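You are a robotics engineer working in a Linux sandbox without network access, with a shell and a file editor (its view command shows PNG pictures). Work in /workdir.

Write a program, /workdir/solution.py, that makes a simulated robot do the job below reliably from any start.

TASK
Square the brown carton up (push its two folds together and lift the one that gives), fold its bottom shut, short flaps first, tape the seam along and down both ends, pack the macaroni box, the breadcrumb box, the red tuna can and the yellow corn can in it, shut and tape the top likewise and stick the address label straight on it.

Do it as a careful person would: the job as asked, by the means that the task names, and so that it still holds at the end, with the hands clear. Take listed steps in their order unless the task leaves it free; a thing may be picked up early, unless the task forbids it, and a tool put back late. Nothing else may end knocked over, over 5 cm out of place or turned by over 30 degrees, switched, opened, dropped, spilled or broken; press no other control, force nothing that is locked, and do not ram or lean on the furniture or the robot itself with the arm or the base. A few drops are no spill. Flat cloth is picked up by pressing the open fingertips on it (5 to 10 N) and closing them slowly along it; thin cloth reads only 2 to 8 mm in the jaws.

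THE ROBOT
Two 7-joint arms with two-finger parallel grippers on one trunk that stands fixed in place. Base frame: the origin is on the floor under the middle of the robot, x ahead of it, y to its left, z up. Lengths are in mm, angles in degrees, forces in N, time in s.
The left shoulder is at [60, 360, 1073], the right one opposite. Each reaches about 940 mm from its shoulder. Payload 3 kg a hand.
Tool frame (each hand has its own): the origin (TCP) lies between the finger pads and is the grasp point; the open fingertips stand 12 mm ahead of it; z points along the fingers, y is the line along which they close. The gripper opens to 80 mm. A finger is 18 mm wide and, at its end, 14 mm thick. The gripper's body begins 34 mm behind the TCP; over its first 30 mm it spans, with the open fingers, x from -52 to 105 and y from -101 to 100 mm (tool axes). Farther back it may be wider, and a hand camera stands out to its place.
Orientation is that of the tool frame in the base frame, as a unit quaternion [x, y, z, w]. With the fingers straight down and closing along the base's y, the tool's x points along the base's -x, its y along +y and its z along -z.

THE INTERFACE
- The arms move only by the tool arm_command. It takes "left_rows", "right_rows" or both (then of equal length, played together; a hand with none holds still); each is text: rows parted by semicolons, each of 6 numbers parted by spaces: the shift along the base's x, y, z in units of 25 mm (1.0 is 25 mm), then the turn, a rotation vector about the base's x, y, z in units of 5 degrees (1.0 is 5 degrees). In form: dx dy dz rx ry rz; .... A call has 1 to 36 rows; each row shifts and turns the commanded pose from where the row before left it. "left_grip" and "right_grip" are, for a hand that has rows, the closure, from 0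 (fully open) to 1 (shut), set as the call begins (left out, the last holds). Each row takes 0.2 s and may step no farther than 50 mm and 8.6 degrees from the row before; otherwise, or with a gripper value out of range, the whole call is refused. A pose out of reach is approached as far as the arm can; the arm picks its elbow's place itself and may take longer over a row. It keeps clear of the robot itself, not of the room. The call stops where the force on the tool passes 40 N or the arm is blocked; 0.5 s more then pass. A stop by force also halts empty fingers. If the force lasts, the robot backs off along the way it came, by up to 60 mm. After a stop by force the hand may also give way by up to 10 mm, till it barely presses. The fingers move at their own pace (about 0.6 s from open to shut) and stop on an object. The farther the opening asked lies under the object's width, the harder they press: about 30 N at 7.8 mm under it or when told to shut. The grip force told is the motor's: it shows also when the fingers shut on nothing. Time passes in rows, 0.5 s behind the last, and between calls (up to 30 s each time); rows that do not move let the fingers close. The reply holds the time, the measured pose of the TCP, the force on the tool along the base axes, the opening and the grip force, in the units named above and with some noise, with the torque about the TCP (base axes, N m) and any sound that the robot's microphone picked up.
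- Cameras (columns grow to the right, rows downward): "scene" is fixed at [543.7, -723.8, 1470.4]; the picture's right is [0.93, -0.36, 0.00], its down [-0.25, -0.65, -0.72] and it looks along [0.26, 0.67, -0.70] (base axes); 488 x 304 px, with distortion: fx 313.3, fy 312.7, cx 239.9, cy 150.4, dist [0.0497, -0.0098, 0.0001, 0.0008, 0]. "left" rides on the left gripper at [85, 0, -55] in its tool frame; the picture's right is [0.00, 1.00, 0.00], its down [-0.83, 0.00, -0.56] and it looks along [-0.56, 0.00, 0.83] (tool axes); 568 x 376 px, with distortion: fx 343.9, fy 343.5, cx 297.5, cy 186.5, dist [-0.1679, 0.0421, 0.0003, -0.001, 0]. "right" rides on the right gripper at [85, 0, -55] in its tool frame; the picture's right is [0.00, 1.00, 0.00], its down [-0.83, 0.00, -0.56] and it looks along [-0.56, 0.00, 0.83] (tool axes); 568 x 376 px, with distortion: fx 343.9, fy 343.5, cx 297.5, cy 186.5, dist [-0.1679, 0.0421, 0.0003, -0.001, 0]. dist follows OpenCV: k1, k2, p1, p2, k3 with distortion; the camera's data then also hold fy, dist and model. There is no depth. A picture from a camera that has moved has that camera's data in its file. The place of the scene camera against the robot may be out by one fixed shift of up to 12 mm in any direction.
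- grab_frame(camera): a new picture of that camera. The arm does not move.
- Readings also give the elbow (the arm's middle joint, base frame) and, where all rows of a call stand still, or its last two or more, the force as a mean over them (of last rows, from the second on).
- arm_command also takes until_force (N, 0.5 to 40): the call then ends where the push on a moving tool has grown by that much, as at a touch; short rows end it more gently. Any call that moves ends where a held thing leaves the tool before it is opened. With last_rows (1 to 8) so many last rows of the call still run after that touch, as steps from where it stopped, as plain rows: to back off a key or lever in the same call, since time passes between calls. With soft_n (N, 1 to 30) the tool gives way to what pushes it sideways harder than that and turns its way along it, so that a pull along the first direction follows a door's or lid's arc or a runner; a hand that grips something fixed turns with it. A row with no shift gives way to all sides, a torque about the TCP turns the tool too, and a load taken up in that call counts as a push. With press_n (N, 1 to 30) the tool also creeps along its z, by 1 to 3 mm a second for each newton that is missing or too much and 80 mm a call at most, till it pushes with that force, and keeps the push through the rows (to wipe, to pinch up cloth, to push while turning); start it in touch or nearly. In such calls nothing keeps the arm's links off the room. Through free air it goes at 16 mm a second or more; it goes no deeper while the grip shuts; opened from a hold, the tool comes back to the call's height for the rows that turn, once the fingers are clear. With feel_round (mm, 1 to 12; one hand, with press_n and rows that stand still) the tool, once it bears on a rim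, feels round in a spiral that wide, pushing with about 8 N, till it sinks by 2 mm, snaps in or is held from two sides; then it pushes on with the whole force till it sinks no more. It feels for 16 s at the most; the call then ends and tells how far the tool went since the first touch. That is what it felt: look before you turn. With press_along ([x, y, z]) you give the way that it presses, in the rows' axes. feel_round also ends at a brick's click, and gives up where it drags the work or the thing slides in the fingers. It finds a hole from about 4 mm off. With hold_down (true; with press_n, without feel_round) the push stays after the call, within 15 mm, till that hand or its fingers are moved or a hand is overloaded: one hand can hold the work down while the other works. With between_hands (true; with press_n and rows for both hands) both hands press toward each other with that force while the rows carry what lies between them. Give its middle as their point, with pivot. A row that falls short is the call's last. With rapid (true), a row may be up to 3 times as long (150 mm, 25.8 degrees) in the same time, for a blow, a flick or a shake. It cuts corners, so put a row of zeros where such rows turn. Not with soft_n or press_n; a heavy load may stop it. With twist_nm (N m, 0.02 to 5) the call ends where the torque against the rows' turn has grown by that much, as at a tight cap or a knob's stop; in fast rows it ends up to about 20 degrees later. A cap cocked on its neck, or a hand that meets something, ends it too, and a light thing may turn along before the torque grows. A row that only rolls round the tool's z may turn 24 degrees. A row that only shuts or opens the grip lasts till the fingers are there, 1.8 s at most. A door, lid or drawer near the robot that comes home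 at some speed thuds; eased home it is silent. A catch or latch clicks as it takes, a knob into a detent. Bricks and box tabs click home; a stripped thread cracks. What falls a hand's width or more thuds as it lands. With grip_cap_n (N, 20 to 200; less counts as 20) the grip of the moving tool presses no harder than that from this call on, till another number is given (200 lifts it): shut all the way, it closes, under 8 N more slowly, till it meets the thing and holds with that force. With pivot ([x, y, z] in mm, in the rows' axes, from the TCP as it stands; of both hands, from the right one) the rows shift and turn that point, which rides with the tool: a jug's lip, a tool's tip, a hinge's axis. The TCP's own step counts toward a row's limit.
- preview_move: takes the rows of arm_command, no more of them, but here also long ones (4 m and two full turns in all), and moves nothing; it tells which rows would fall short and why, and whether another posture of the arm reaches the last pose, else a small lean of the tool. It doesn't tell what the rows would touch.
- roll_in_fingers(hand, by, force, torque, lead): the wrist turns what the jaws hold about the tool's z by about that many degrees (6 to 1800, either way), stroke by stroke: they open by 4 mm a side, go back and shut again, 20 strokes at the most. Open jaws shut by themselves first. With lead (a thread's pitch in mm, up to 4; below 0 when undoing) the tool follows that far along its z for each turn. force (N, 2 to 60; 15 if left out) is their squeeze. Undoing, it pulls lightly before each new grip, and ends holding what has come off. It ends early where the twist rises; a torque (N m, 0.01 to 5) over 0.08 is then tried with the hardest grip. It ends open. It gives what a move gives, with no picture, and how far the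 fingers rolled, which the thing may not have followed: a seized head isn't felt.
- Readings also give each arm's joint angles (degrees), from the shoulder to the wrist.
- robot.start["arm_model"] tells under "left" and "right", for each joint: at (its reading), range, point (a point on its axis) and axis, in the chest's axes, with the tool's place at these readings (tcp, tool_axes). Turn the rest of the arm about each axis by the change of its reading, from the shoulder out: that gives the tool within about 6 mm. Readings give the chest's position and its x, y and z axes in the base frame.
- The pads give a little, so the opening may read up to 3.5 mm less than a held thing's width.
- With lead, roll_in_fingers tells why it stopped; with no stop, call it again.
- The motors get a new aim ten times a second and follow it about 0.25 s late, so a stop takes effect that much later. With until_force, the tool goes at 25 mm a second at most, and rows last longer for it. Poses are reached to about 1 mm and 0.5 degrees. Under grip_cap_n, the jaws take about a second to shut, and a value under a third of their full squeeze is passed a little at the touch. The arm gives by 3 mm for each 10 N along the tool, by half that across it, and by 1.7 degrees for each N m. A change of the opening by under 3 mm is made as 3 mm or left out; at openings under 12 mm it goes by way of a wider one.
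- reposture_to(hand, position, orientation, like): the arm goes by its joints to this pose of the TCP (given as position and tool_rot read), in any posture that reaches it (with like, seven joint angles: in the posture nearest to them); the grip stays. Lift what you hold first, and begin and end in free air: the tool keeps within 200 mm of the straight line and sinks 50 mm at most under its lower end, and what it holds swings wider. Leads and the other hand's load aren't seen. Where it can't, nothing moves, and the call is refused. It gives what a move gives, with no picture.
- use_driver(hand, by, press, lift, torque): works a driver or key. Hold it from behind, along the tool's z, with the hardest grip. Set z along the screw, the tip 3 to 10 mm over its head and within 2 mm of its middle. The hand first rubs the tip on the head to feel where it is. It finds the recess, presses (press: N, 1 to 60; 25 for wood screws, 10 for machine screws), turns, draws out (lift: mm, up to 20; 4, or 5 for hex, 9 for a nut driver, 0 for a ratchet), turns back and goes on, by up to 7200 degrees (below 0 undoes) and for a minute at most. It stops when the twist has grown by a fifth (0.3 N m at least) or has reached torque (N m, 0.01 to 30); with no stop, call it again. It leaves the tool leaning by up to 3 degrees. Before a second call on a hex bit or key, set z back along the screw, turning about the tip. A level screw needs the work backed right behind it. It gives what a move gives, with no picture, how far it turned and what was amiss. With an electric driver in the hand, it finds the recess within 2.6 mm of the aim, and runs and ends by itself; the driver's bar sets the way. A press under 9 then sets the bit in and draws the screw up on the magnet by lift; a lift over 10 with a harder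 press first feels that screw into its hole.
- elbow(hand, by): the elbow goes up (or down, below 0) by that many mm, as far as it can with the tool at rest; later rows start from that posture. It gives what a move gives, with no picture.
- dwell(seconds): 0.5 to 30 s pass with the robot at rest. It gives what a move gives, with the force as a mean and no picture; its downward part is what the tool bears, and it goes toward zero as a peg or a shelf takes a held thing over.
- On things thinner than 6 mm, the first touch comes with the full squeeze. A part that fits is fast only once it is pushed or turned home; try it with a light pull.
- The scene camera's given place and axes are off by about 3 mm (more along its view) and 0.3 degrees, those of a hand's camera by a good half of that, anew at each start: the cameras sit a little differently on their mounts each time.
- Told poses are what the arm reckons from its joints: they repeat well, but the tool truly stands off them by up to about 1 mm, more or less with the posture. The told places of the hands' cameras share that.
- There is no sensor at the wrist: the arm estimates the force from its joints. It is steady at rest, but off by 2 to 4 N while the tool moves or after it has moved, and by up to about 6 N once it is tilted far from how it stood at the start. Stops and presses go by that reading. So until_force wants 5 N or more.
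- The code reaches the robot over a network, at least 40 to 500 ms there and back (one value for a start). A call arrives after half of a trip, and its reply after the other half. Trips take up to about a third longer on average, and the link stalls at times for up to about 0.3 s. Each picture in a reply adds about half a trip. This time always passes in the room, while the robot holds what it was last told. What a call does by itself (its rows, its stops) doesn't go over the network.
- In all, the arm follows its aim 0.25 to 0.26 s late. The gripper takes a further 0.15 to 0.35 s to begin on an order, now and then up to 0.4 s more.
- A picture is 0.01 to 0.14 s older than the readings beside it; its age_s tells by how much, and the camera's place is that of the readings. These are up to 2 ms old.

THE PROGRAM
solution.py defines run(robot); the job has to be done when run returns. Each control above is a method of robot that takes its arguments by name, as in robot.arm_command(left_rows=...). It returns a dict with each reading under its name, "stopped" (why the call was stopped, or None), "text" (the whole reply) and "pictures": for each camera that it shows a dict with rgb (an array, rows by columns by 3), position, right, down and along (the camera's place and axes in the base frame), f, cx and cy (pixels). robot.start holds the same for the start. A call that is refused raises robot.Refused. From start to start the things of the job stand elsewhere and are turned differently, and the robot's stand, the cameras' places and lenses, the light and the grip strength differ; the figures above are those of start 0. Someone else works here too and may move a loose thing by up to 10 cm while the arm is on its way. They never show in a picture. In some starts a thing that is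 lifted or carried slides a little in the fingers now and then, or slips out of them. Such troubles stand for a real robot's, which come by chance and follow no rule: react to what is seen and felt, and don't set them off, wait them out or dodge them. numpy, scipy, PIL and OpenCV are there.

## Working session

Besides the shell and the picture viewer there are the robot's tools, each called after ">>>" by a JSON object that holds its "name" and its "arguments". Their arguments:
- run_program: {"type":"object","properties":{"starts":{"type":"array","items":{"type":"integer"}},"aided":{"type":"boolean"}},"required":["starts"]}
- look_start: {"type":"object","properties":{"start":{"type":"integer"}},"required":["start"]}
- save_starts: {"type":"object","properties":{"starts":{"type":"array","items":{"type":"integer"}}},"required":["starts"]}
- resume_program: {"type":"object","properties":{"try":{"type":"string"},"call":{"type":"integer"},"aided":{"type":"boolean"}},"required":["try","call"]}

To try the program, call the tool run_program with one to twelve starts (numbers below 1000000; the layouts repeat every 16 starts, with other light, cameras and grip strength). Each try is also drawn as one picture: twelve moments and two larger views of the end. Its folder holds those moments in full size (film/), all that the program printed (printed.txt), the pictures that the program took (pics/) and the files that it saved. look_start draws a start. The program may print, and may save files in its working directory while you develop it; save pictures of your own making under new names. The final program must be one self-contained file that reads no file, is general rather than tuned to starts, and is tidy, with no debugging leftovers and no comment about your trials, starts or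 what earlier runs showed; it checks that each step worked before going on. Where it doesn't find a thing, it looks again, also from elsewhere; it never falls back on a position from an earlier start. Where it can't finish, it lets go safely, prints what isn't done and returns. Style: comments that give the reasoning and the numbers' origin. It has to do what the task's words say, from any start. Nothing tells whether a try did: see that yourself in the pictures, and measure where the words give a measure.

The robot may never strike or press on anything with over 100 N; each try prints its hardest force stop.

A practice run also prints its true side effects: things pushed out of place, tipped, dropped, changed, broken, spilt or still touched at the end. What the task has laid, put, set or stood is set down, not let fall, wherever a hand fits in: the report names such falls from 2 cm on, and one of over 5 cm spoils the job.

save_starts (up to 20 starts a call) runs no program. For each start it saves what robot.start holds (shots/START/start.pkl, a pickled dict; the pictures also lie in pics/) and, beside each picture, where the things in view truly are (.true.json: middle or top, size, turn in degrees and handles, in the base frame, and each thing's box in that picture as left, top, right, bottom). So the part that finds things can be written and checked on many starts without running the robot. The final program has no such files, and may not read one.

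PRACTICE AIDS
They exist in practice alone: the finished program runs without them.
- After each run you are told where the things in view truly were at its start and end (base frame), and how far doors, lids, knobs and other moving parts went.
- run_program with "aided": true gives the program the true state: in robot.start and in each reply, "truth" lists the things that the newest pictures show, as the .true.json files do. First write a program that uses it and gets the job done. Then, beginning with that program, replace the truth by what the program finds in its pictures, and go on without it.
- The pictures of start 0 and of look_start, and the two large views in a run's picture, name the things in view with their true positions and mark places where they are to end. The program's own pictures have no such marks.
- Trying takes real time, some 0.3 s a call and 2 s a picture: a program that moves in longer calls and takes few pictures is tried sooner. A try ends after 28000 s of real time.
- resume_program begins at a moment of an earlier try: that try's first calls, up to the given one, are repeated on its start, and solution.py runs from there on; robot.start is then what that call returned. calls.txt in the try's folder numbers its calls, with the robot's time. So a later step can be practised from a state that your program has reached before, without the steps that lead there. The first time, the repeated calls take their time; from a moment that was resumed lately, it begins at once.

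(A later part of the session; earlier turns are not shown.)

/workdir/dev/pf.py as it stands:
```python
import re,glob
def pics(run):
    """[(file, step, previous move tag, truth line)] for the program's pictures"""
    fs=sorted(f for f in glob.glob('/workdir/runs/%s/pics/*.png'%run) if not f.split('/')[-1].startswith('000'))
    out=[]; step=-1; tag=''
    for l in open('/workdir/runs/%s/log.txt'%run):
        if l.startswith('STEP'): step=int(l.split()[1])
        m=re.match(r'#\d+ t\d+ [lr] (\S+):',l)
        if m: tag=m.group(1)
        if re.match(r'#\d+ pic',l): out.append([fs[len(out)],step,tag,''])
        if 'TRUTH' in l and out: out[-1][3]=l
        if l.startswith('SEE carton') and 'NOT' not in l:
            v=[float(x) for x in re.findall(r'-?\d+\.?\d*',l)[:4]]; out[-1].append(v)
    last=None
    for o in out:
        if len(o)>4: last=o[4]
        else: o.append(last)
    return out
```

```bash
cd /workdir && cat src/a_base.py src/b_model.py src/z_main.py
```

```text
from contextlib import suppress
from itertools import chain, islice, product

import cv2
import numpy as np
from scipy.spatial.transform import Rotation

X, Y, Z = np.eye(3)
L, R = 'left', 'right'
SIDE = {L: 1, R: -1}
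CAMERA = np.array([85, 0, -55.0])       # in the tool's axes
SHOULDER = {h: np.array([60, 360 * SIDE[h], 1073.0]) for h in (L, R)}


def vec(*a):
    return np.array(a, float)


def unit(v):
    v = np.asarray(v, float)
    return v / np.linalg.norm(v)


def sind(a):
    return np.sin(np.radians(a))


def cosd(a):
    return np.cos(np.radians(a))


def heading(a):
    """The level unit vector at a degrees from the base's x."""
    return vec(cosd(a), sind(a), 0)


def azimuth(v):
    return np.degrees(np.arctan2(v[1], v[0]))


def wrapped(a, period=360):
    return (a + period / 2) % period - period / 2


def turn(axis, degrees):
    return Rotation.from_rotvec(unit(axis) * np.radians(degrees)).as_matrix()


def turn_between(a, b):
    """The rotation vector, in degrees, that takes orientation a to b."""
    return np.degrees(Rotation.from_matrix(b @ a.T).as_rotvec())


def leaning(camera, lean=0, roll=0):
    """The tool pointing down, with its camera on the side of this azimuth.

    lean swings the fingers toward the camera's side, which raises the camera; roll then turns the tool
    about that level direction, which raises one finger over the other.
    """
    x = heading(camera)
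    y = np.cross(-Z, x)
    return turn(x, roll) @ turn(y, lean) @ np.column_stack([x, y, -Z])


def backed(pose, by):
    """The pose drawn back along the fingers."""
    return pose[0] - by * pose[1][:, 2], pose[1]


def shifted(pose, by):
    return pose[0] + by, pose[1]


class Frame:
    """Upright axes at some place."""

    def __init__(self, origin, yaw=0.0):
        self.origin, self.yaw, self.rot = np.array(origin, float), yaw, turn(Z, yaw)

    def point(self, x, y, z):
        return self.origin + self.rot @ vec(x, y, z)

    def moved(self, x, y, z, yaw=0):
        return Frame(self.point(x, y, z), self.yaw + yaw)

    def tip(self, point, camera, lean=0, roll=0, edge=0):
        """The pose with the fingertips at this point: their middle, or their edge toward (1) or away
        from (-1) the camera. They stand 12 mm ahead of the TCP and are 18 mm wide."""
        rot = leaning(self.yaw + camera, lean, roll)
        return self.point(*point) - 12 * rot[:, 2] - 9 * edge * rot[:, 0], rot


class Trouble(Exception):
    """A step could not be done."""


class Stopped(Trouble):
    """The robot ended a move early."""


class Slipped(Trouble):
    """A thing has left the fingers."""


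class Arm:
    """Kinematics of one arm, from the model that the robot gives."""

    def __init__(self, start, hand):
        model = start['arm_model'][hand]
        chest = np.array(start['chest position'])
        self.at = np.array(model['at'], float)
        self.low, self.high = (np.array(model['range'], float) + [4, -4]).T
        self.low[3] = max(self.low[3], 30)      # short of the stretched elbow
        self.points = np.array(model['point']) + chest
        self.axes = np.array([unit(a) for a in model['axis']])
        self.tcp = np.array(model['tcp']) + chest
        self.rot = Rotation.from_matrix(np.array(model['tool_axes']).T).as_matrix()

    def forward(self, q):
        steps = Rotation.from_rotvec(self.axes * np.radians(q - self.at)[:, None]).as_matrix()
        rot, shift, points, axes = np.eye(3), np.zeros(3), [], []
        for point, axis, step in zip(self.points, self.axes, steps):
            points.append(rot @ point + shift)
            axes.append(rot @ axis)
            shift = shift + rot @ (point - step @ point)
            rot = rot @ step
        return rot @ self.tcp + shift, rot @ self.rot, np.array(points), np.array(axes)

    def solve(self, p, rot, q):
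        """Joint angles for a pose, searched from q, and how far (mm) they miss it."""
        q = np.clip(np.array(q, float), self.low, self.high)
        for _ in range(40):
            here, here_rot, points, axes = self.forward(q)
            error = np.r_[(p - here) / 300, np.radians(turn_between(here_rot, rot))]
            if np.linalg.norm(error) < 1e-3:
                break
            jacobian = np.vstack([np.cross(axes, here - points).T / 300, axes.T])
            free = np.ones(7)
            for _ in range(3):
                j = jacobian * free
                dq = np.degrees(j.T @ np.linalg.solve(j @ j.T + 1e-3 * np.eye(6), error))
                held = ((q <= self.low) & (dq < 0)) | ((q >= self.high) & (dq > 0))
                if not held.any():
                    break
                free[held] = 0
            q = np.clip(q + dq * min(1, 20 / max(1e-9, abs(dq).max())), self.low, self.high)
        return q, 300 * np.linalg.norm(error)


class Hands:
    """The robot, commanded by absolute poses instead of rows."""

    def __init__(self, robot):
        self.robot = robot
        self.last = robot.start
        self.arms = {h: Arm(robot.start, h) for h in (L, R)}
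        self.aim = {h: self.pose(h) for h in (L, R)}
        self.holds = {}             # by hand: the width of what it holds, and the pose in which it took it
        self.heard = ''

    def call(self, name, **arguments):
        reply = getattr(self.robot, name)(**arguments)
        if 'left_position' in reply:
            self.last = reply
        self.heard += ' '.join(line for line in reply['text'].split('\n') if line.startswith('heard'))
        return reply

    def pose(self, hand):
        rot = Rotation.from_quat(self.last[hand + '_tool_rot']).as_matrix()
        return np.array(self.last[hand + '_position'], float), rot

    def force(self, hand):
        return np.array(self.last[hand + '_contact_force'], float)

    def gap(self, hand):
        return self.last[hand + '_finger_gap']

    def joints(self, hand):
        return np.array(self.last[hand + '_joint angles'], float)

    def follow(self, ways, step=45, swing=8, gaps=None, **options):
        """Play lists of poses, {hand: [(position, orientation), ...]}, together.

        step (mm) and swing (degrees) are the most per row of 0.2 s.
        """
        rows, ends = {h: [] for h in ways}, {h: [] for h in ways}
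        at = {h: self.aim[h] for h in ways}
        for i in range(max(len(way) for way in ways.values())):
            legs = {}
            for h, way in ways.items():
                p, rot = way[min(i, len(way) - 1)]
                legs[h] = (p - at[h][0], turn_between(at[h][1], rot))
            n = max(max(np.linalg.norm(d) / step, np.linalg.norm(r) / swing) for d, r in legs.values())
            n = max(1, int(np.ceil(n - 1e-6)))
            for h, (d, r) in legs.items():
                for _ in range(n):
                    rows[h].append(' '.join('%.4f' % v for v in np.r_[d / n / 25, r / n / 5]))
                    at[h] = (at[h][0] + d / n, Rotation.from_rotvec(np.radians(r / n)).as_matrix() @ at[h][1])
                    ends[h].append(at[h])
        for h, gap in (gaps or {}).items():
            options[h + '_grip'] = 1 - gap / 80
            self.holds.pop(h, None)
        count = len(next(iter(rows.values())))
        for first in range(0, count, 36):
            reply = self.call('arm_command', **{h + '_rows': '; '.join(rows[h][first:first + 36]) for h in ways},
                              **options)
            for h in ways:
                self.aim[h] = ends[h][min(first + 36, count) - 1]
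            # 40 N, the most that the arm pushes with, bend it by less than this.
            short = any(np.linalg.norm(self.pose(h)[0] - self.aim[h][0]) > 25 or
                        np.linalg.norm(turn_between(self.pose(h)[1], self.aim[h][1])) > 10 for h in ways)
            empty = [h for h, (width, _) in self.holds.items() if self.gap(h) < width - 8]
            if reply['stopped'] or short or empty:
                self.settle((L, R) if reply['stopped'] else ways)       # a stop also ends the other hand's push
                if empty:
                    del self.holds[empty[0]]
                    raise Slipped('it slipped out of the fingers')
                raise Stopped(reply['stopped'] or 'a pose was out of reach')

    def settle(self, hands):
        """Count the next rows from where the hands are, so that small errors don't add up."""
        for h in hands:
            self.aim[h] = self.pose(h)

    def move(self, hand, *poses, gap=None, **options):
        self.follow({hand: poses}, gaps=None if gap is None else {hand: gap}, **options)

    def shift(self, hand, by, **options):
        self.move(hand, shifted(self.aim[hand], by), **options)

    def meets(self, hand, *poses, force=10, **options):
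        """Move slowly, and tell whether the hand met something on the way and stopped there."""
        try:
            self.move(hand, *poses, until_force=force, **options)
        except Stopped:
            return True
        return False

    def grip(self, hand, gap, **options):
        self.shift(hand, np.zeros(3), gap=gap, **options)
        return self.gap(hand)

    def take_hold(self, hand, pose, width):
        """Go the last bit to a grasp and shut the fingers. Tell whether they hold a thing this wide."""
        if self.meets(hand, pose) or not -5 < self.grip(hand, 0) - width < width / 5:
            return False
        self.holds[hand] = width, pose
        return True

    def put(self, hand, pose, over, gap):
        """Carry what the hand holds to this pose, lower it until it stands, and open the fingers."""
        self.travel({hand: shifted(pose, 25 * Z)}, over)
        self.meets(hand, pose, force=7)
        self.grip(hand, gap)

    def wait(self, seconds):
        self.call('dwell', seconds=seconds)

    def travel(self, goals, over, gaps=None):
        """Take hands through free air to poses: up to the height over, across, and down.

        The last joint can't go all round, so the tool's turn about the vertical is counted out in full
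        instead of being taken the shortest way.
        """
        spans = {}
        for h, (p, rot) in goals.items():
            here, here_rot = self.aim[h]
            spans[h] = (self.unwound(h, here, here_rot, 180 + SIDE[h] * self.joints(h)[6]),
                        self.unwound(h, p, rot, 180 - SIDE[h] * 45))
        count = 1 + int(max(np.linalg.norm(b - a) for a, b in spans.values()) / 8)
        ways = {}
        for h, (a, b) in spans.items():
            first, last = (self.raised(h, pose, over) for pose in (self.aim[h], goals[h]))
            ways[h] = []
            for t in np.linspace(0, 1, count + 1):
                *swing, camera = a + t * (b - a)
                rot = Rotation.from_rotvec(np.radians([*swing, 0])).as_matrix() @ leaning(camera)
                ways[h].append((first + t * (last - first), rot))
            ways[h].append(goals[h])
        self.follow(ways, step=48, swing=8.4, gaps=gaps)
        self.settle(goals)

    def raised(self, hand, pose, height):
        """The place at this height over a pose, drawn in toward the shoulder where the arm is too short."""
        p, rot = pose
        if p[2] >= height:
            return p
        places = [vec(p[0], p[1], height) - by * heading(azimuth(p - SHOULDER[hand])) for by in range(0, 100, 15)]
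        return next((place for place in places if self.reaches(hand, (place, rot))), places[0])

    def unwound(self, hand, p, rot, near):
        """The fingers' swing from straight down (about x and y) and the camera's azimuth, the latter
        within half a turn of near, which is counted from the direction in which the arm reaches."""
        axis = np.cross(-Z, rot[:, 2])
        sine = np.linalg.norm(axis)
        swing = axis / max(sine, 1e-9) * np.arctan2(sine, -rot[2, 2])
        camera = azimuth(Rotation.from_rotvec(-swing).apply(rot[:, 0]))
        near += azimuth(p - SHOULDER[hand])
        return vec(*np.degrees(swing[:2]), near + wrapped(camera - near))

    def posture(self, hand, pose):
        """Joint angles for a pose with the elbow up, and how far they miss it."""
        p, rot = pose
        reach = azimuth(p - SHOULDER[hand])
        last = SIDE[hand] * (self.unwound(hand, p, rot, 180 - SIDE[hand] * 45)[2] - reach - 180)
        return self.arms[hand].solve(p, rot, vec(-SIDE[hand] * reach, 50, 0, 80, 0, 50, last))

    def reaches(self, hand, pose):
        return self.posture(hand, pose)[1] < 1

    def unwind(self, hand):
        """With the upper arm upright, joints 1 and 3 can wind up against each other until one of them
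        meets its end. This undoes that; the hand has to be high in free air."""
        if abs(self.joints(hand)[2]) > 35:
            p, rot = self.aim[hand]
            self.call('reposture_to', hand=hand, position=p.tolist(),
                      orientation=Rotation.from_matrix(rot).as_quat().tolist(),
                      like=self.posture(hand, (p, rot))[0].tolist())
            self.settle([hand])
# Sizes in mm, measured on the things themselves.
TABLE = 750.0                   # the table top's height
LENGTH, WIDTH, FLAP = 220, 150, 75      # the carton's inside, and the length of its flaps
CARD = 3.4                      # the card's thickness
WALL = 101                      # from hinge to hinge; the short flaps' hinges lie a card's thickness lower
UPENDED_RIM = TABLE + 177       # the long flaps' hinges while the carton stands on its open top flaps
UPRIGHT_RIM = TABLE + 104.5     # and while it stands on its taped bottom
LABEL = (114, 76)
FEEDER_TOP = TABLE + 75
GUN_AXIS = TABLE + 29           # the middle of the tape gun's handle as it lies

MACARONI, BREADCRUMBS, TUNA, CORN = 'macaroni box', 'breadcrumb box', 'tuna can', 'corn can'
BOXES, CANS = (BREADCRUMBS, MACARONI), (TUNA, CORN)
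SIZES = {MACARONI: (110, 54, 40), BREADCRUMBS: (90, 50, 34), TUNA: (55, 55, 38), CORN: (55, 55, 42)}
COLOURS = {MACARONI: 'blue', BREADCRUMBS: 'orange', TUNA: 'red', CORN: 'yellow'}


def on_flap(angle, radius, off=CARD):
    """The point on a flap's outer face, as (outward, up) from its hinge; angle is 0 upright, 90 shut."""
    return off * cosd(angle) - radius * sind(angle), off * sind(angle) + radius * cosd(angle)


class Block(Frame):
    """An upright box or cylinder, with its axes at the middle of its foot."""

    def __init__(self, frame, size, cylinder=False):
        super().__init__(frame.origin, frame.yaw)
        self.size, self.cylinder = size, cylinder

    def at(self, frame):
        return Block(frame, self.size, self.cylinder)

    def turned_from(self, other):
        return 0 if self.cylinder else wrapped(self.yaw - other.yaw, 180)

    def outline(self):
        """Points round its foot and its top."""
        length, width, height = self.size
        if self.cylinder:
            ring = [heading(a) * width / 2 for a in range(0, 360, 10)]
        else:
            ring = [vec(*p, 0) * (length, width, 0) for t in np.linspace(-0.5, 0.5, 6)
                    for p in ((t, -0.5), (t, 0.5), (-0.5, t), (0.5, t))]
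        return np.vstack([ring, ring + height * Z]) @ self.rot.T + self.origin

    def distance(self, points):
        """Roughly how far the nearest of these points lies outside it."""
        x, y, z = ((points - self.origin) @ self.rot).T
        length, width, height = self.size
        aside = np.hypot(x, y) - width / 2 if self.cylinder else np.maximum(abs(x) - length / 2, abs(y) - width / 2)
        return np.maximum(aside, abs(z - height / 2) - height / 2).min()

    def grasp(self, camera, lean, roll, depth, along=0):
        """The pose with the fingertips this far below its top, and this far from its middle toward the
        camera's side. What bears is the pads' last 10 mm, whose middle is 7 mm ahead of the TCP."""
        rot = leaning(camera, lean, roll)
        return self.origin + (self.size[2] - depth + 5) * Z + along * heading(camera) - 7 * rot[:, 2], rot


def open_carton(rim):
    """The upright carton as Blocks, with its long flaps spread by 50 degrees."""
    flaps = {'flaps at %d' % up: Block(rim.moved(0, 0, up - 8), (LENGTH, WIDTH + 2.4 * up, 20)) for up in (15, 30, 45)}
    return {'carton': Block(rim.moved(0, 0, -WALL - CARD), (LENGTH + 10, WIDTH + 8, WALL + FLAP)), **flaps}


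def hand_parts(gap):
    """The hand as boxes: ranges of the tool's x and y, and of the distance behind the fingertips."""
    fingers = [((-9, 9), sorted((s * gap / 2, s * (gap / 2 + thick))), d)
               for s in (-1, 1) for thick, d in ((14, (0, 18)), (24, (25, 46)))]
    body, camera, bracket, wrist = (((-24, 24), (-101, 101), (46, 105)), ((64, 106), (-21, 21), (46, 88)),
                                    ((-52, 31), (-18, 18), (62, 102)), ((-44, 44), (-44, 44), (115, 200)))
    return fingers + [body, camera, bracket, wrist]


def hand_points(pose, gap):
    """Points through the whole hand, less than 25 mm apart."""
    grids = [np.meshgrid(*(np.linspace(a, b, 2 + int((b - a) / 25)) for a, b in part)) for part in hand_parts(gap)]
    x, y, d = np.hstack([np.reshape(grid, (3, -1)) for grid in grids])
    return np.column_stack([x, y, 12 - d]) @ pose[1].T + pose[0]
def run(robot):
    job = Job(robot)
    steps = job.steps()
    for done, (name, step) in enumerate(steps):
        try:
            step()
        except (Trouble, robot.Refused) as trouble:
            job.let_go()
            print('Could not %s: %s.' % (name, trouble))
            print('Not done: %s.' % '; '.join(name for name, _ in steps[done:]))
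            return
    print('The carton is packed, taped and labelled.')
```

>>> {"name": "resume_program", "arguments": {"try": "041_start4", "call": 142, "aided": true}}

```text
start 4: the program ran to its end; ended at 634 s after 127 calls; force stops 0; side effects: none; picture: runs/042_start4/film.png
truly, at the start (base frame, mm): macaroni box middle [924.0, -263.0, 770.0], turned -142.0 degrees; brown carton inside top [678.0, -325.0, 828.0], turned -90.0 degrees; breadcrumb box middle [924.0, -450.0, 767.0], turned 175.0 degrees; red tuna can middle [765.0, -9.0, 769.0], turned 10.0 degrees; yellow corn can middle [605.0, -130.0, 771.0], turned -32.0 degrees; address label middle [848.0, -55.0, 825.0], turned -90.0 degrees; brown carton back bottom flap middle [634.0, -475.0, 761.0], turned to 0.0 degrees (shut 90.0, open 0.0); brown carton front bottom flap middle [634.0, -325.0, 752.0], turned to 0.0 degrees (shut 90.0, open 0.0); brown carton right bottom flap middle [638.0, -510.0, 754.0], turned to -0.0 degrees (shut 90.0, open 0.0); brown carton left bottom flap middle [638.0, -290.0, 758.0], turned to 0.0 degrees (shut 90.0, open 0.0); brown carton back wall middle [723.0, -475.0, 761.0], turned to 178.0 degrees (shut 90.0, open 0.0); brown carton left wall middle [723.0, -290.0, 758.0], turned to 2.0 degrees (shut 90.0, open 0.0)
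truly, at the end (base frame, mm): brown carton middle [672.0, -271.0, 876.0], turned 1.0 degrees; macaroni box middle [827.0, -347.0, 804.0], turned 90.0 degrees; brown carton inside top [670.0, -194.0, 921.0], turned 1.0 degrees; breadcrumb box middle [827.0, -345.0, 767.0], turned 90.0 degrees; red tuna can middle [675.0, 7.0, 769.0], turned 99.0 degrees; yellow corn can middle [585.0, 7.0, 771.0], turned -32.0 degrees; address label middle [848.0, -55.0, 825.0], turned -90.0 degrees; brown carton left bottom flap middle [600.0, -197.0, 923.0], turned to 90.0 degrees (shut 90.0, open 0.0); brown carton left wall middle [562.0, -196.0, 876.0], turned to 87.4 degrees (shut 90.0, open 0.0); brown carton front bottom flap middle [671.0, -233.0, 927.0], turned to 90.2 degrees (shut 90.0, open 0.0); brown carton back bottom flap middle [676.0, -155.0, 927.0], turned to 90.3 degrees (shut 90.0, open 0.0); brown carton left top flap middle [562.0, -196.0, 792.0], turned to 0.8 degrees (shut 90.0, open 0.0); brown carton back wall middle [675.0, -117.0, 876.0], turned to 92.6 degrees (shut 90.0, open 0.0); brown carton right bottom flap middle [747.0, -191.0, 923.0], turned to 90.0 degrees (shut 90.0, open 0.0); brown carton front top flap middle [672.0, -270.0, 788.0], turned to 1.2 degrees (shut 90.0, open 0.0); brown carton back top flap middle [675.0, -118.0, 788.0], turned to 0.9 degrees (shut 90.0, open 0.0)
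truly, parts that move: brown carton back bottom flap turns from 90 (shut) to 0 (open) degrees: 0 at the start, -61.5 to 90.3 on the way, 90.3 at the end; brown carton front bottom flap turns from 90 (shut) to 0 (open) degrees: 0 at the start, -63.2 to 90.3 on the way, 90.2 at the end; brown carton right bottom flap turns from 90 (shut) to 0 (open) degrees: -0 at the start, -2.5 to 127.6 on the way, 90 at the end; brown carton left bottom flap turns from 90 (shut) to 0 (open) degrees: 0 at the start, 0 to 124.3 on the way, 90 at the end; brown carton back wall turns from 90 (shut) to 0 (open) degrees: 178 at the start, 45 to 178 on the way, 92.6 at the end; brown carton left wall turns from 90 (shut) to 0 (open) degrees: 2 at the start, 2 to 135.1 on the way, 87.4 at the end; brown carton left top flap turns from 90 (shut) to 0 (open) degrees: 0 at the start, 0 to 4.2 on the way, 0.8 at the end; brown carton back top flap turns from 90 (shut) to 0 (open) degrees: 0 at the start, -1.3 to 2.2 on the way, 0.9 at the end
```

```bash
cd /workdir && cat dev/s dev/b; grep -nE "GUN|roller|SHOWS|heard|snap|rip|TRUTH" runs/042_start4/log.txt | cut -c1-170 | head -100
```

```text
#!/bin/bash
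# s run [from-pattern] : short log
f=$(ls -d /workdir/runs/$1*)/log.txt
grep -v TRUTH $f | grep -v '^ ' | sed 's/ T [-0-9. ]* g/ g/; s/ q [-0-9 ]*/ /; s/  */ /g; s/\.[0-9] / /g' | cut -c1-${W:-150}
#!/usr/bin/env python3
"""b exp.py [run mark]: build solution.py from src/*.py (not z_main) + hooks + experiment"""
import sys,glob,pickle
s=''.join(open(f).read()+'\n\n' for f in sorted(glob.glob('/workdir/src/[a-y]*.py')))+open('/workdir/dev/hooks.py').read()+open('/workdir/dev/stubs.py').read()
if len(sys.argv)>2:
    d=glob.glob("/workdir/runs/%03d_start%s"%(int(sys.argv[2].split("_")[0]),(sys.argv[2].split("_")+["*"])[1]))[0]; ck=open(d+'/ck_%s.pkl'%sys.argv[3],'rb').read()
    s+='\n_CK=%r\n_MARK=%r\n'%(ck,sys.argv[3])
    for l in open(d+'/log.txt'):
        if l.startswith('MARK '+sys.argv[3]+' '): print(d.split('/')[-1],l.strip())
else: s+='\n_CK=None\n_MARK=None\n'
s+=open('/workdir/dev/'+sys.argv[1]).read()
compile(s,'solution.py','exec'); open('/workdir/solution.py','w').write(s)
4:   TRUTH address label [848, -55, 825] y-90 t0; back W 93@[671, -120, 876]; back b 90; back t 2; breadcrumb box [827, -345, 767] y90 t0; brown carton [670, -273, 876] y
8:   TRUTH address label [848, -55, 825] y-90 t0; back W 93@[671, -120, 876]; back b 90; back t 2; breadcrumb box [827, -345, 767] y90 t0; front b 90; front t 2; left W 8
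17:    GUN 81.0 108 [-44.6  17.8  15.2] [ 44.8   0.3 -14.4]
18:   TRUTH back W 93@[671, -120, 876]; back b 90; back t 2; brown carton [670, -274, 876] y2 t90; front b 90; front t 2; left W 87@[559, -201, 876]; left b 90; left t 1
21:    GUN 16.0 91 [-47.9  17.7   0. ] [45.4  0.3 -1.5]
22:   TRUTH back W 93@[671, -120, 876]; back b 90; back t 2; brown carton [670, -274, 876] y2 t90; front b 90; front t 2; left W 87@[559, -201, 876]; left b 90; left t 1
25:#158 t361 r run_gun:1438 e3.8/0.2 742.8 -192.6 1132.3 F -2.0 -0.2 3.1 T 0.29 -0.09 -0.06 g22.0 q -22 35 25 86 75 86 51 heard: rip, rip
28:#161 t371 r run_gun:1445 e1.6/0.4 472.1 -205.4 1102.4 F -2.8 0.0 0.1 T 0.15 -0.10 0.05 g22.4 q -32 -6 23 143 82 100 1 heard: rip, rip, rip, rip
30:      roller [-117.9   -0.7   10.2]
32:      roller [-126.8    0.3    5.6]
34:      roller [-129.3   -0.5    4.5]
36:      roller [-130.     0.2    0.5]
38:      roller [-129.2    0.    -9.2]
39:#167 t379 r run_gun:1447 e2.7/1.3 398.9 -208.4 1020.6 F -7.7 -0.3 -3.3 T 0.02 0.85 -0.01 g23.2 q -32 -4 21 155 78 98 -35 heard: rip
40:      roller [-120.     1.5  -20. ]
42:      roller [-119.7    1.   -48.4]
43:#169 t384 r run_gun:1450 e2.3/0.3 400.7 -208.7 1207.4 F -4.3 -0.8 -4.3 T -0.07 0.05 -0.28 g23.2 q -32 -31 17 151 86 112 26 heard: snap
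52:   TRUTH address label [848, -55, 825] y-90 t0; back W 93@[672, -119, 876]; back b 90; back t 2; breadcrumb box [827, -345, 767] y90 t0; brown carton [671, -272, 876] 
54:   TRUTH address label [848, -55, 825] y-90 t0; back W 93@[672, -119, 876]; back b 90; back t 2; breadcrumb box [827, -345, 767] y90 t0; brown carton [671, -272, 876] 
59:   TRUTH address label [848, -55, 825] y-90 t0; back W 93@[672, -119, 876]; back b 90; back t 2; breadcrumb box [827, -345, 767] y90 t0; brown carton [671, -272, 876] 
62:   TRUTH address label [848, -55, 825] y-90 t0; back W 93@[672, -119, 876]; back b 90; back t 2; breadcrumb box [827, -345, 767] y90 t0; brown carton [671, -272, 876] 
63:SHOWS 6 False
72:   TRUTH address label [848, -55, 825] y-90 t0; back W 93@[672, -118, 876]; back b 90; back t 2; breadcrumb box [827, -345, 767] y90 t0; brown carton [671, -272, 876] 
76:   TRUTH address label [848, -55, 825] y-90 t0; back W 93@[672, -119, 876]; back b 90; breadcrumb box [827, -345, 767] y90 t0; brown carton [671, -272, 876] y2 t90; fr
85:    GUN 81.0 108 [-43.2  17.7  15.4] [ 45.2   0.3 -13.7]
86:   TRUTH back W 93@[672, -119, 876]; back b 90; brown carton [671, -272, 876] y2 t90; front b 90; front t 1; left W 87@[560, -199, 876]; left b 90; left t 1; right b 9
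89:    GUN 10.0 91 [-46.4  17.1   1.4] [47.   0.3  0.6]
90:   TRUTH back W 93@[672, -119, 876]; back b 90; brown carton [671, -272, 876] y2 t90; front b 90; front t 1; left W 87@[560, -199, 876]; left b 90; left t 1; right b 9
92:#201 t466 r run_gun:1437 e2.2/1.1 809.1 -190.2 1070.2 F 1.4 -1.3 -3.8 T 0.03 -0.75 -0.18 g22.4 q -15 53 21 65 72 86 59 heard: rip
93:#202 t471 r run_gun:1438 e3.3/0.1 744.4 -192.5 1131.8 F -2.3 -1.4 4.2 T 0.06 -0.13 0.00 g22.0 q -21 35 24 86 75 87 51 heard: snap, rip, rip
96:#205 t481 r run_gun:1445 e1.7/0.4 474.3 -205.3 1102.6 F -4.1 -1.1 1.9 T 0.04 -0.14 -0.03 g22.4 q -31 -6 22 143 83 99 1 heard: rip, rip, rip, rip
98:      roller [-121.6   -1.     7. ]
100:      roller [-128.9   -0.6    6.6]
102:      roller [-133.4   -1.3    3.7]
104:      roller [-134.6   -1.2    0.7]
106:      roller [-134.    -1.4   -8.4]
107:#211 t490 r run_gun:1447 e2.1/1.0 400.7 -207.7 1020.8 F -8.7 0.0 -3.0 T -0.02 0.61 -0.16 g23.2 q -30 -4 20 155 79 98 -36 heard: rip
108:      roller [-118.8    0.2  -19.1]
110:      roller [-117.9    0.3  -48.3]
111:#213 t495 r run_gun:1450 e1.5/0.1 403.2 -207.8 1207.7 F -5.1 -1.4 -4.8 T 0.17 0.29 -0.29 g23.2 q -30 -31 16 151 86 110 26 heard: snap
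120:   TRUTH address label [848, -55, 825] y-90 t0; back W 93@[675, -117, 876]; back b 90; back t 1; breadcrumb box [827, -345, 767] y90 t0; brown carton [672, -271, 876]
122:   TRUTH address label [848, -55, 825] y-90 t0; back W 93@[675, -117, 876]; back b 90; back t 1; breadcrumb box [827, -345, 767] y90 t0; brown carton [672, -271, 876]
127:   TRUTH address label [848, -55, 825] y-90 t0; back W 93@[675, -117, 876]; back b 90; back t 1; breadcrumb box [827, -345, 767] y90 t0; brown carton [672, -271, 876]
130:   TRUTH address label [848, -55, 825] y-90 t0; back W 93@[675, -117, 876]; back b 90; back t 1; breadcrumb box [827, -345, 767] y90 t0; brown carton [672, -271, 876]
131:SHOWS 12 False
140:   TRUTH address label [848, -55, 825] y-90 t0; back W 93@[675, -118, 876]; back b 90; back t 1; breadcrumb box [827, -345, 767] y90 t0; brown carton [672, -271, 876]
144:   TRUTH address label [848, -55, 825] y-90 t0; back W 93@[675, -118, 876]; back b 90; back t 1; breadcrumb box [827, -345, 767] y90 t0; brown carton [672, -271, 876]
153:    GUN 81.0 108 [-42.5  17.3  16. ] [ 45.7   0.2 -13.7]
154:   TRUTH back W 93@[675, -118, 876]; back b 90; back t 1; brown carton [672, -271, 876] y1 t90; front b 90; front t 2; left W 87@[562, -197, 876]; left b 90; left t 1
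157:    GUN 13.0 91 [-46.   17.4   1.3] [47.3  0.4  0.5]
158:   TRUTH back W 93@[675, -117, 876]; back b 90; back t 1; brown carton [672, -271, 876] y1 t90; front b 90; front t 1; left W 87@[562, -196, 876]; left b 90; left t 1
161:#246 t581 r run_gun:1438 e2.8/0.3 746.7 -191.6 1131.2 F -2.2 1.1 3.9 T 0.05 0.11 0.06 g22.0 q -19 34 21 86 78 86 51 heard: rip, rip
164:#249 t591 r run_gun:1445 e1.1/0.4 476.1 -199.0 1102.6 F -2.4 -0.8 -0.1 T 0.32 -0.09 -0.07 g22.4 q -27 -6 19 144 84 98 1 heard: rip, rip, rip, rip
166:      roller [-123.4    0.8    7.6]
168:      roller [-133.3    0.9    6.4]
170:      roller [-140.1    0.8    3.3]
172:      roller [-141.5   -0.2    1. ]
174:      roller [-140.9   -0.2   -9. ]
175:#255 t600 r run_gun:1447 e1.7/1.4 403.2 -199.8 1021.2 F -7.8 -0.1 -3.2 T 0.15 0.63 -0.35 g23.2 q -26 -5 17 156 81 96 -35 heard: rip
176:      roller [-119.2    1.2  -19.8]
178:      roller [-118.6    1.1  -48.6]
179:#257 t605 r run_gun:1450 e1.1/0.5 405.3 -200.6 1207.4 F -2.8 -0.3 -5.1 T 0.28 0.17 -0.11 g23.2 q -27 -31 14 152 88 107 27 heard: snap
188:   TRUTH address label [848, -55, 825] y-90 t0; back W 93@[675, -117, 876]; back b 90; back t 1; breadcrumb box [827, -345, 767] y90 t0; brown carton [672, -271, 876]
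190:   TRUTH address label [848, -55, 825] y-90 t0; back W 93@[675, -117, 876]; back b 90; back t 1; breadcrumb box [827, -345, 767] y90 t0; brown carton [672, -271, 876]
195:   TRUTH address label [848, -55, 825] y-90 t0; back W 93@[675, -117, 876]; back b 90; back t 1; breadcrumb box [827, -345, 767] y90 t0; brown carton [672, -271, 876]
198:   TRUTH address label [848, -55, 825] y-90 t0; back W 93@[675, -117, 876]; back b 90; back t 1; breadcrumb box [827, -345, 767] y90 t0; brown carton [672, -271, 876]
199:SHOWS 18 False
```

View /workdir/runs/042_start4/film.png

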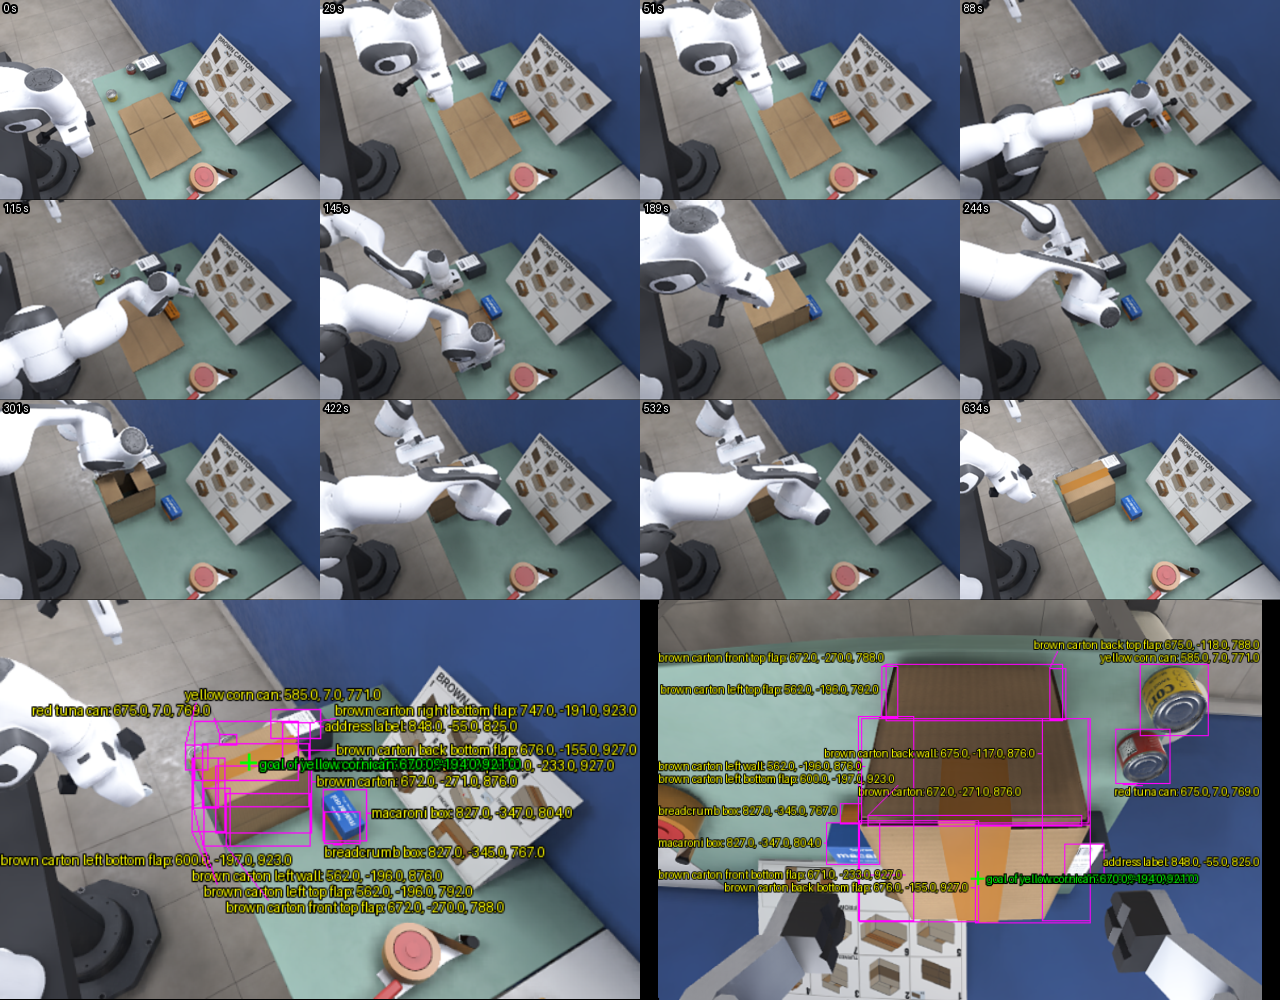

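```bash
cd /workdir && cat src/d_find.py; cat dev/i7.py; ls runs/042_start4/pics | head -40
```

```text
class NotSeen(Trouble):
    """The pictures don't show a thing, or not in the state that was expected."""


def best_fit(what, views, shape, colours, guesses, extras=(), least=0.55):
    """The best Fit from these first guesses; one that leaves no doubt ends the search."""
    best = None
    for guess in guesses:
        fit = Fit(views, shape, colours, guess, extras)
        if fit.filled > 0.75 and fit.edged > (best.edged if best else least):
            best = fit
            if fit.edged > (1 + least) / 2:
                break
    if best is None:
        raise NotSeen('did not see ' + what)
    return best


def patches(views, colour, z, level, yaws, behind=0):
    """Guesses from the patches of a colour that would lie over the table at the height z. Where the
    colour is on a thing's side, its middle lies some way behind the patch."""
    for view in views:
        for spot in [spot for spot in view.spots(colour, z) if 450 < spot[0] < 1020 and abs(spot[1]) < 800][:6]:
            x, y, _ = spot + behind * heading(azimuth(spot - view.position))
            yield from (Frame((x, y, level), yaw) for yaw in yaws)


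def around(guess):
    """The guess, then places up to 100 mm from it."""
    return [guess] + [guess.moved(*by * heading(a), yaw) for by, yaw in ((40, 0), (40, 20), (40, -20), (85, 0))
                      for a in range(0, 360, 60)]


def see_table(views):
    """The x of the table's near edge and the y of its left edge."""
    xs, ys = np.arange(400, 950), np.arange(600, -500, -1)
    plan = np.stack(np.broadcast_arrays(xs[:, None], ys, TABLE), -1)

    def green(view):
        seen = view.sample(view.masks['table'] * view.open, view.project(plan)) > 0.5
        return cv2.morphologyEx(np.uint8(seen), cv2.MORPH_OPEN, np.ones((9, 9))) > 0

    # The camera that is farthest ahead sees least of the table's front, which has the same colour.
    near, left = (green(max(views, key=lambda view: view.position[axis])) for axis in (0, 1))
    if min(near.mean(), left.mean()) < 0.03:
        raise NotSeen('did not see the table')
    # Things hide parts of the edges, so the outer quarter of the readings counts.
    return np.percentile(xs[near.argmax(0)[near.any(0)]], 25), np.percentile(ys[left.argmax(1)[left.any(1)]], 75)


def see_flat(views, guess=None):
    """The middle of the flat carton, y toward its left fold. Each layer has one long and one short wall."""
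    wall, reach, fold = WALL / 2, WALL / 2 + FLAP, (LENGTH + WIDTH) / 2
    parts = [box((-reach, reach), (-32, fold - 3), (0, CARD)), box((-reach, reach), (3 - fold, 32), (8.5, 12)),
             box((CARD - reach, reach - CARD), (3 - fold, fold - 3), (3, 8)), box((-wall, wall), (-fold, fold), (3, 8))]
    guesses = chain([guess] if guess else [], patches(views, 'brown', TABLE + 10, TABLE, (0, -20, 20)),
                    around(guess) if guess else [])
    return best_fit('the flat carton', views, lambda: parts, ['brown'], guesses).frame


def see_goods(views, name, guess=None):
    length, width, height = SIZES[name]
    if name in CANS:
        part, colours, yaws, behind = disc(0, 0, width / 2, (0, height)), ['metal'], [0], 0.4 * width
    else:
        part = box((-length / 2, length / 2), (-width / 2, width / 2), (0, height))
        colours, yaws, behind = [COLOURS[name], 'not table'], [0, 90, 45, 135], 0     # glare can wash its colour out
    # It may be hidden in some of the pictures; then the others have to do, one by one.
    for some in [views] + [[view] for view in views if len(views) > 1]:
        guesses = patches(some, COLOURS[name], TABLE + height / 2, TABLE, yaws, behind)
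        if guess:
            guesses = chain([guess], (spot for spot in guesses if np.linalg.norm(spot.origin - guess.origin) < 160))
        with suppress(NotSeen):
            return Block(best_fit(name, some, lambda: [part], colours, guesses).frame, SIZES[name], name in CANS)
    raise NotSeen('did not see the ' + name)


def see_gun(views, guess=None):
    """The tape gun by its red handle and hub: the handle's middle, x toward the roll."""
    parts = [box((-58.6, 67.2), (-10.3, 10.3), (-18, 18)), disc(126, 26.4, 37.3, (27.5, 28.5))]
    guesses = chain([guess] if guess else [], patches(views, 'red', GUN_AXIS + 10, GUN_AXIS, range(0, 360, 30)))
    return best_fit('the tape gun', views, lambda: parts, ['red'], guesses, least=0.7).frame


def see_label(views, guess=None):
    """The middle of the label's near end, x along it."""
    length, width = LABEL
    level = guess.origin[2] if guess else FEEDER_TOP
    guesses = chain([guess] if guess else [],
                    (middle.moved(-length / 2, 0, 0) for middle in patches(views, 'white', level, level, (0, -25, 25))))
    return best_fit('the label', views, lambda: [box((-1, length), (-width / 2, width / 2), (0, 0.1))], ['white'],
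                    guesses, least=0.7).frame


def see_tube(views, guess):
    """The squared carton on its side: the middle of its top, and its shear in degrees short of square."""
    def shape(shear):
        x, y = WALL / 2 + FLAP, LENGTH / 2
        parts = [box((-x, x), (2 - y, y - 2), (-WIDTH - 2 * CARD, 0)),
                 box((CARD - x, x - CARD), (-y - CARD, y + CARD), (2 - WIDTH - CARD, -2 - CARD))]
        return [part - np.outer(part[:, 2] + WIDTH / 2 + CARD, Y) * sind(shear) for part in parts]

    fit = best_fit('the squared carton', views, shape, ['brown'], around(guess), [(0, 10)])
    fit.frame.shear = fit.extras[0]
    return fit.frame


def see_carton(views, guess, long_flaps, short_flaps):
    """The standing carton, with its upper flaps at about these angles: the middle of its rim, x along the
    seam, and the right long flap's angle."""
    def flap(angle, half_width, hinge, outward, down):
        section = [on_flap(angle, radius, off) for radius in (0, FLAP) for off in (-CARD / 2, CARD / 2)]
        return np.array([(hinge + CARD / 2 + out) * outward + side * half_width * np.cross(Z, outward) +
                         (up - CARD / 2 - down) * Z for out, up in section for side in (-1, 1)])

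    def shape(left, right, far, near, shear):
        x, y = LENGTH / 2 + CARD - 1, WIDTH / 2 + CARD - 1      # the creases take the corners off
        parts = [box((-x, x), (-y, y), (TABLE - guess.origin[2], -CARD)),
                 flap(left, LENGTH / 2 - 3, WIDTH / 2, Y, 0), flap(right, LENGTH / 2 - 3, WIDTH / 2, -Y, 0),
                 flap(far, WIDTH / 2 - 3, LENGTH / 2, X, CARD), flap(near, WIDTH / 2 - 3, LENGTH / 2, -X, CARD)]
        return [part + np.outer(part[:, 1], X) * sind(shear) for part in parts]

    extras = [(long_flaps, 10)] * 2 + [(short_flaps, 10)] * 2 + [(0, 2)]
    fit = best_fit('the carton as it should stand', views, shape, ['brown'], around(guess), extras)
    # The outline doesn't show how far a flap is pushed in, only how far it stands out.
    if abs(np.minimum(fit.extras[:2], 90) - long_flaps).max() > 22:
        raise NotSeen('the long flaps stand at %.0f and %.0f degrees' % tuple(fit.extras[:2]))
    fit.frame.right_flap = fit.extras[1]
    return fit.frame


def shows_tape(views, carton):
    """Whether tape lies all along the seam and down both ends. It is warmer in tone than the card on
    either side of it by 0.3 or more, except where it glares, so the best view of each place counts."""
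    end = LENGTH / 2 + CARD
    places = [(x, 0, Z) for x in range(-100, 101, 25)] + [(s * end, z, s * X) for s in (-1, 1) for z in (-12, -25, -35)]

    def contrast(view, x, z, normal):
        points = np.array([[carton.point(x, side * y, z) for y in (4, 8, 12, 36, 42, 48) for side in (-1, 1)]])
        pixels = view.project(points)
        if unit(view.position - points[0, 0]) @ carton.rot @ normal < 0.2 or view.sample(view.open, pixels).min() < 0.9:
            return 0
        warmth = view.sample(view.warmth, pixels)[0]
        return np.median(warmth[:6]) - np.median(warmth[6:])

    return all(max(contrast(view, *place) for view in views) > 0.15 for place in places)


def area_inside(view, carton, colour, height):
    """How many square mm of a colour show inside the open carton, this far over its floor."""
    xs, ys = np.arange(-LENGTH / 2, LENGTH / 2), np.arange(-WIDTH / 2, WIDTH / 2)
    plan = np.stack(np.broadcast_arrays(xs[:, None], ys, height - WALL), -1) @ carton.rot.T + carton.origin
    seen = view.sample(view.masks[colour] * view.open, view.project(plan)) > 0.5
    return cv2.morphologyEx(np.uint8(seen), cv2.MORPH_OPEN, np.ones((7, 7))).sum()      # without specks and print
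exec(open('/workdir/dev/vis.py').read())
from pf import pics
def contrasts(views, carton):
    end = LENGTH / 2 + CARD
    places = [(x, 0, Z) for x in range(-100, 101, 25)] + [(s * end, z, s * X) for s in (-1, 1) for z in (-12, -25, -35)]
    def contrast(view, x, z, normal):
        points = np.array([[carton.point(x, side * y, z) for y in (4, 8, 12, 36, 42, 48) for side in (-1, 1)]])
        pixels = view.project(points)
        if unit(view.position - points[0, 0]) @ carton.rot @ normal < 0.2 or view.sample(view.open, pixels).min() < 0.9: return 0
        w = view.sample(view.warmth, pixels)[0]
        return np.median(w[:6]) - np.median(w[6:])
    return np.array([[contrast(v,*p) for p in places] for v in views])
F=[]
for run in sys.argv[1:]:
    e=Eyes(); P=pics(run); [mkview(p[0],e) for p in P[:20] if p[2]!='run_gun']
    for i,(f,step,tag,t,c) in enumerate(P):
        if tag=='tape':
            C=Frame(c[:3],c[3]); print(f[14:]); print((100*contrasts([mkview(g[0],e) for g in P[i-3:i+1]],C)).astype(int)); F+=[g[0] for g in P[i-3:i+1]]; break
open('/tmp/F','w').write(' '.join(F))
180_right.json
180_right.png
182_right.json
182_right.png
190_right.json
190_right.png
192_right.json
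192_right.png
216_left.json
216_left.png
217_right.json
217_right.png
219_right.json
219_right.png
221_right.json
221_right.png
229_right.json
229_right.png
231_right.json
231_right.png
239_right.json
239_right.png
241_right.json
241_right.png
264_left.json
264_left.png
265_right.json
265_right.png
267_right.json
267_right.png
269_right.json
269_right.png
277_right.json
277_right.png
279_right.json
279_right.png
287_right.json
287_right.png
289_right.json
289_right.png
```

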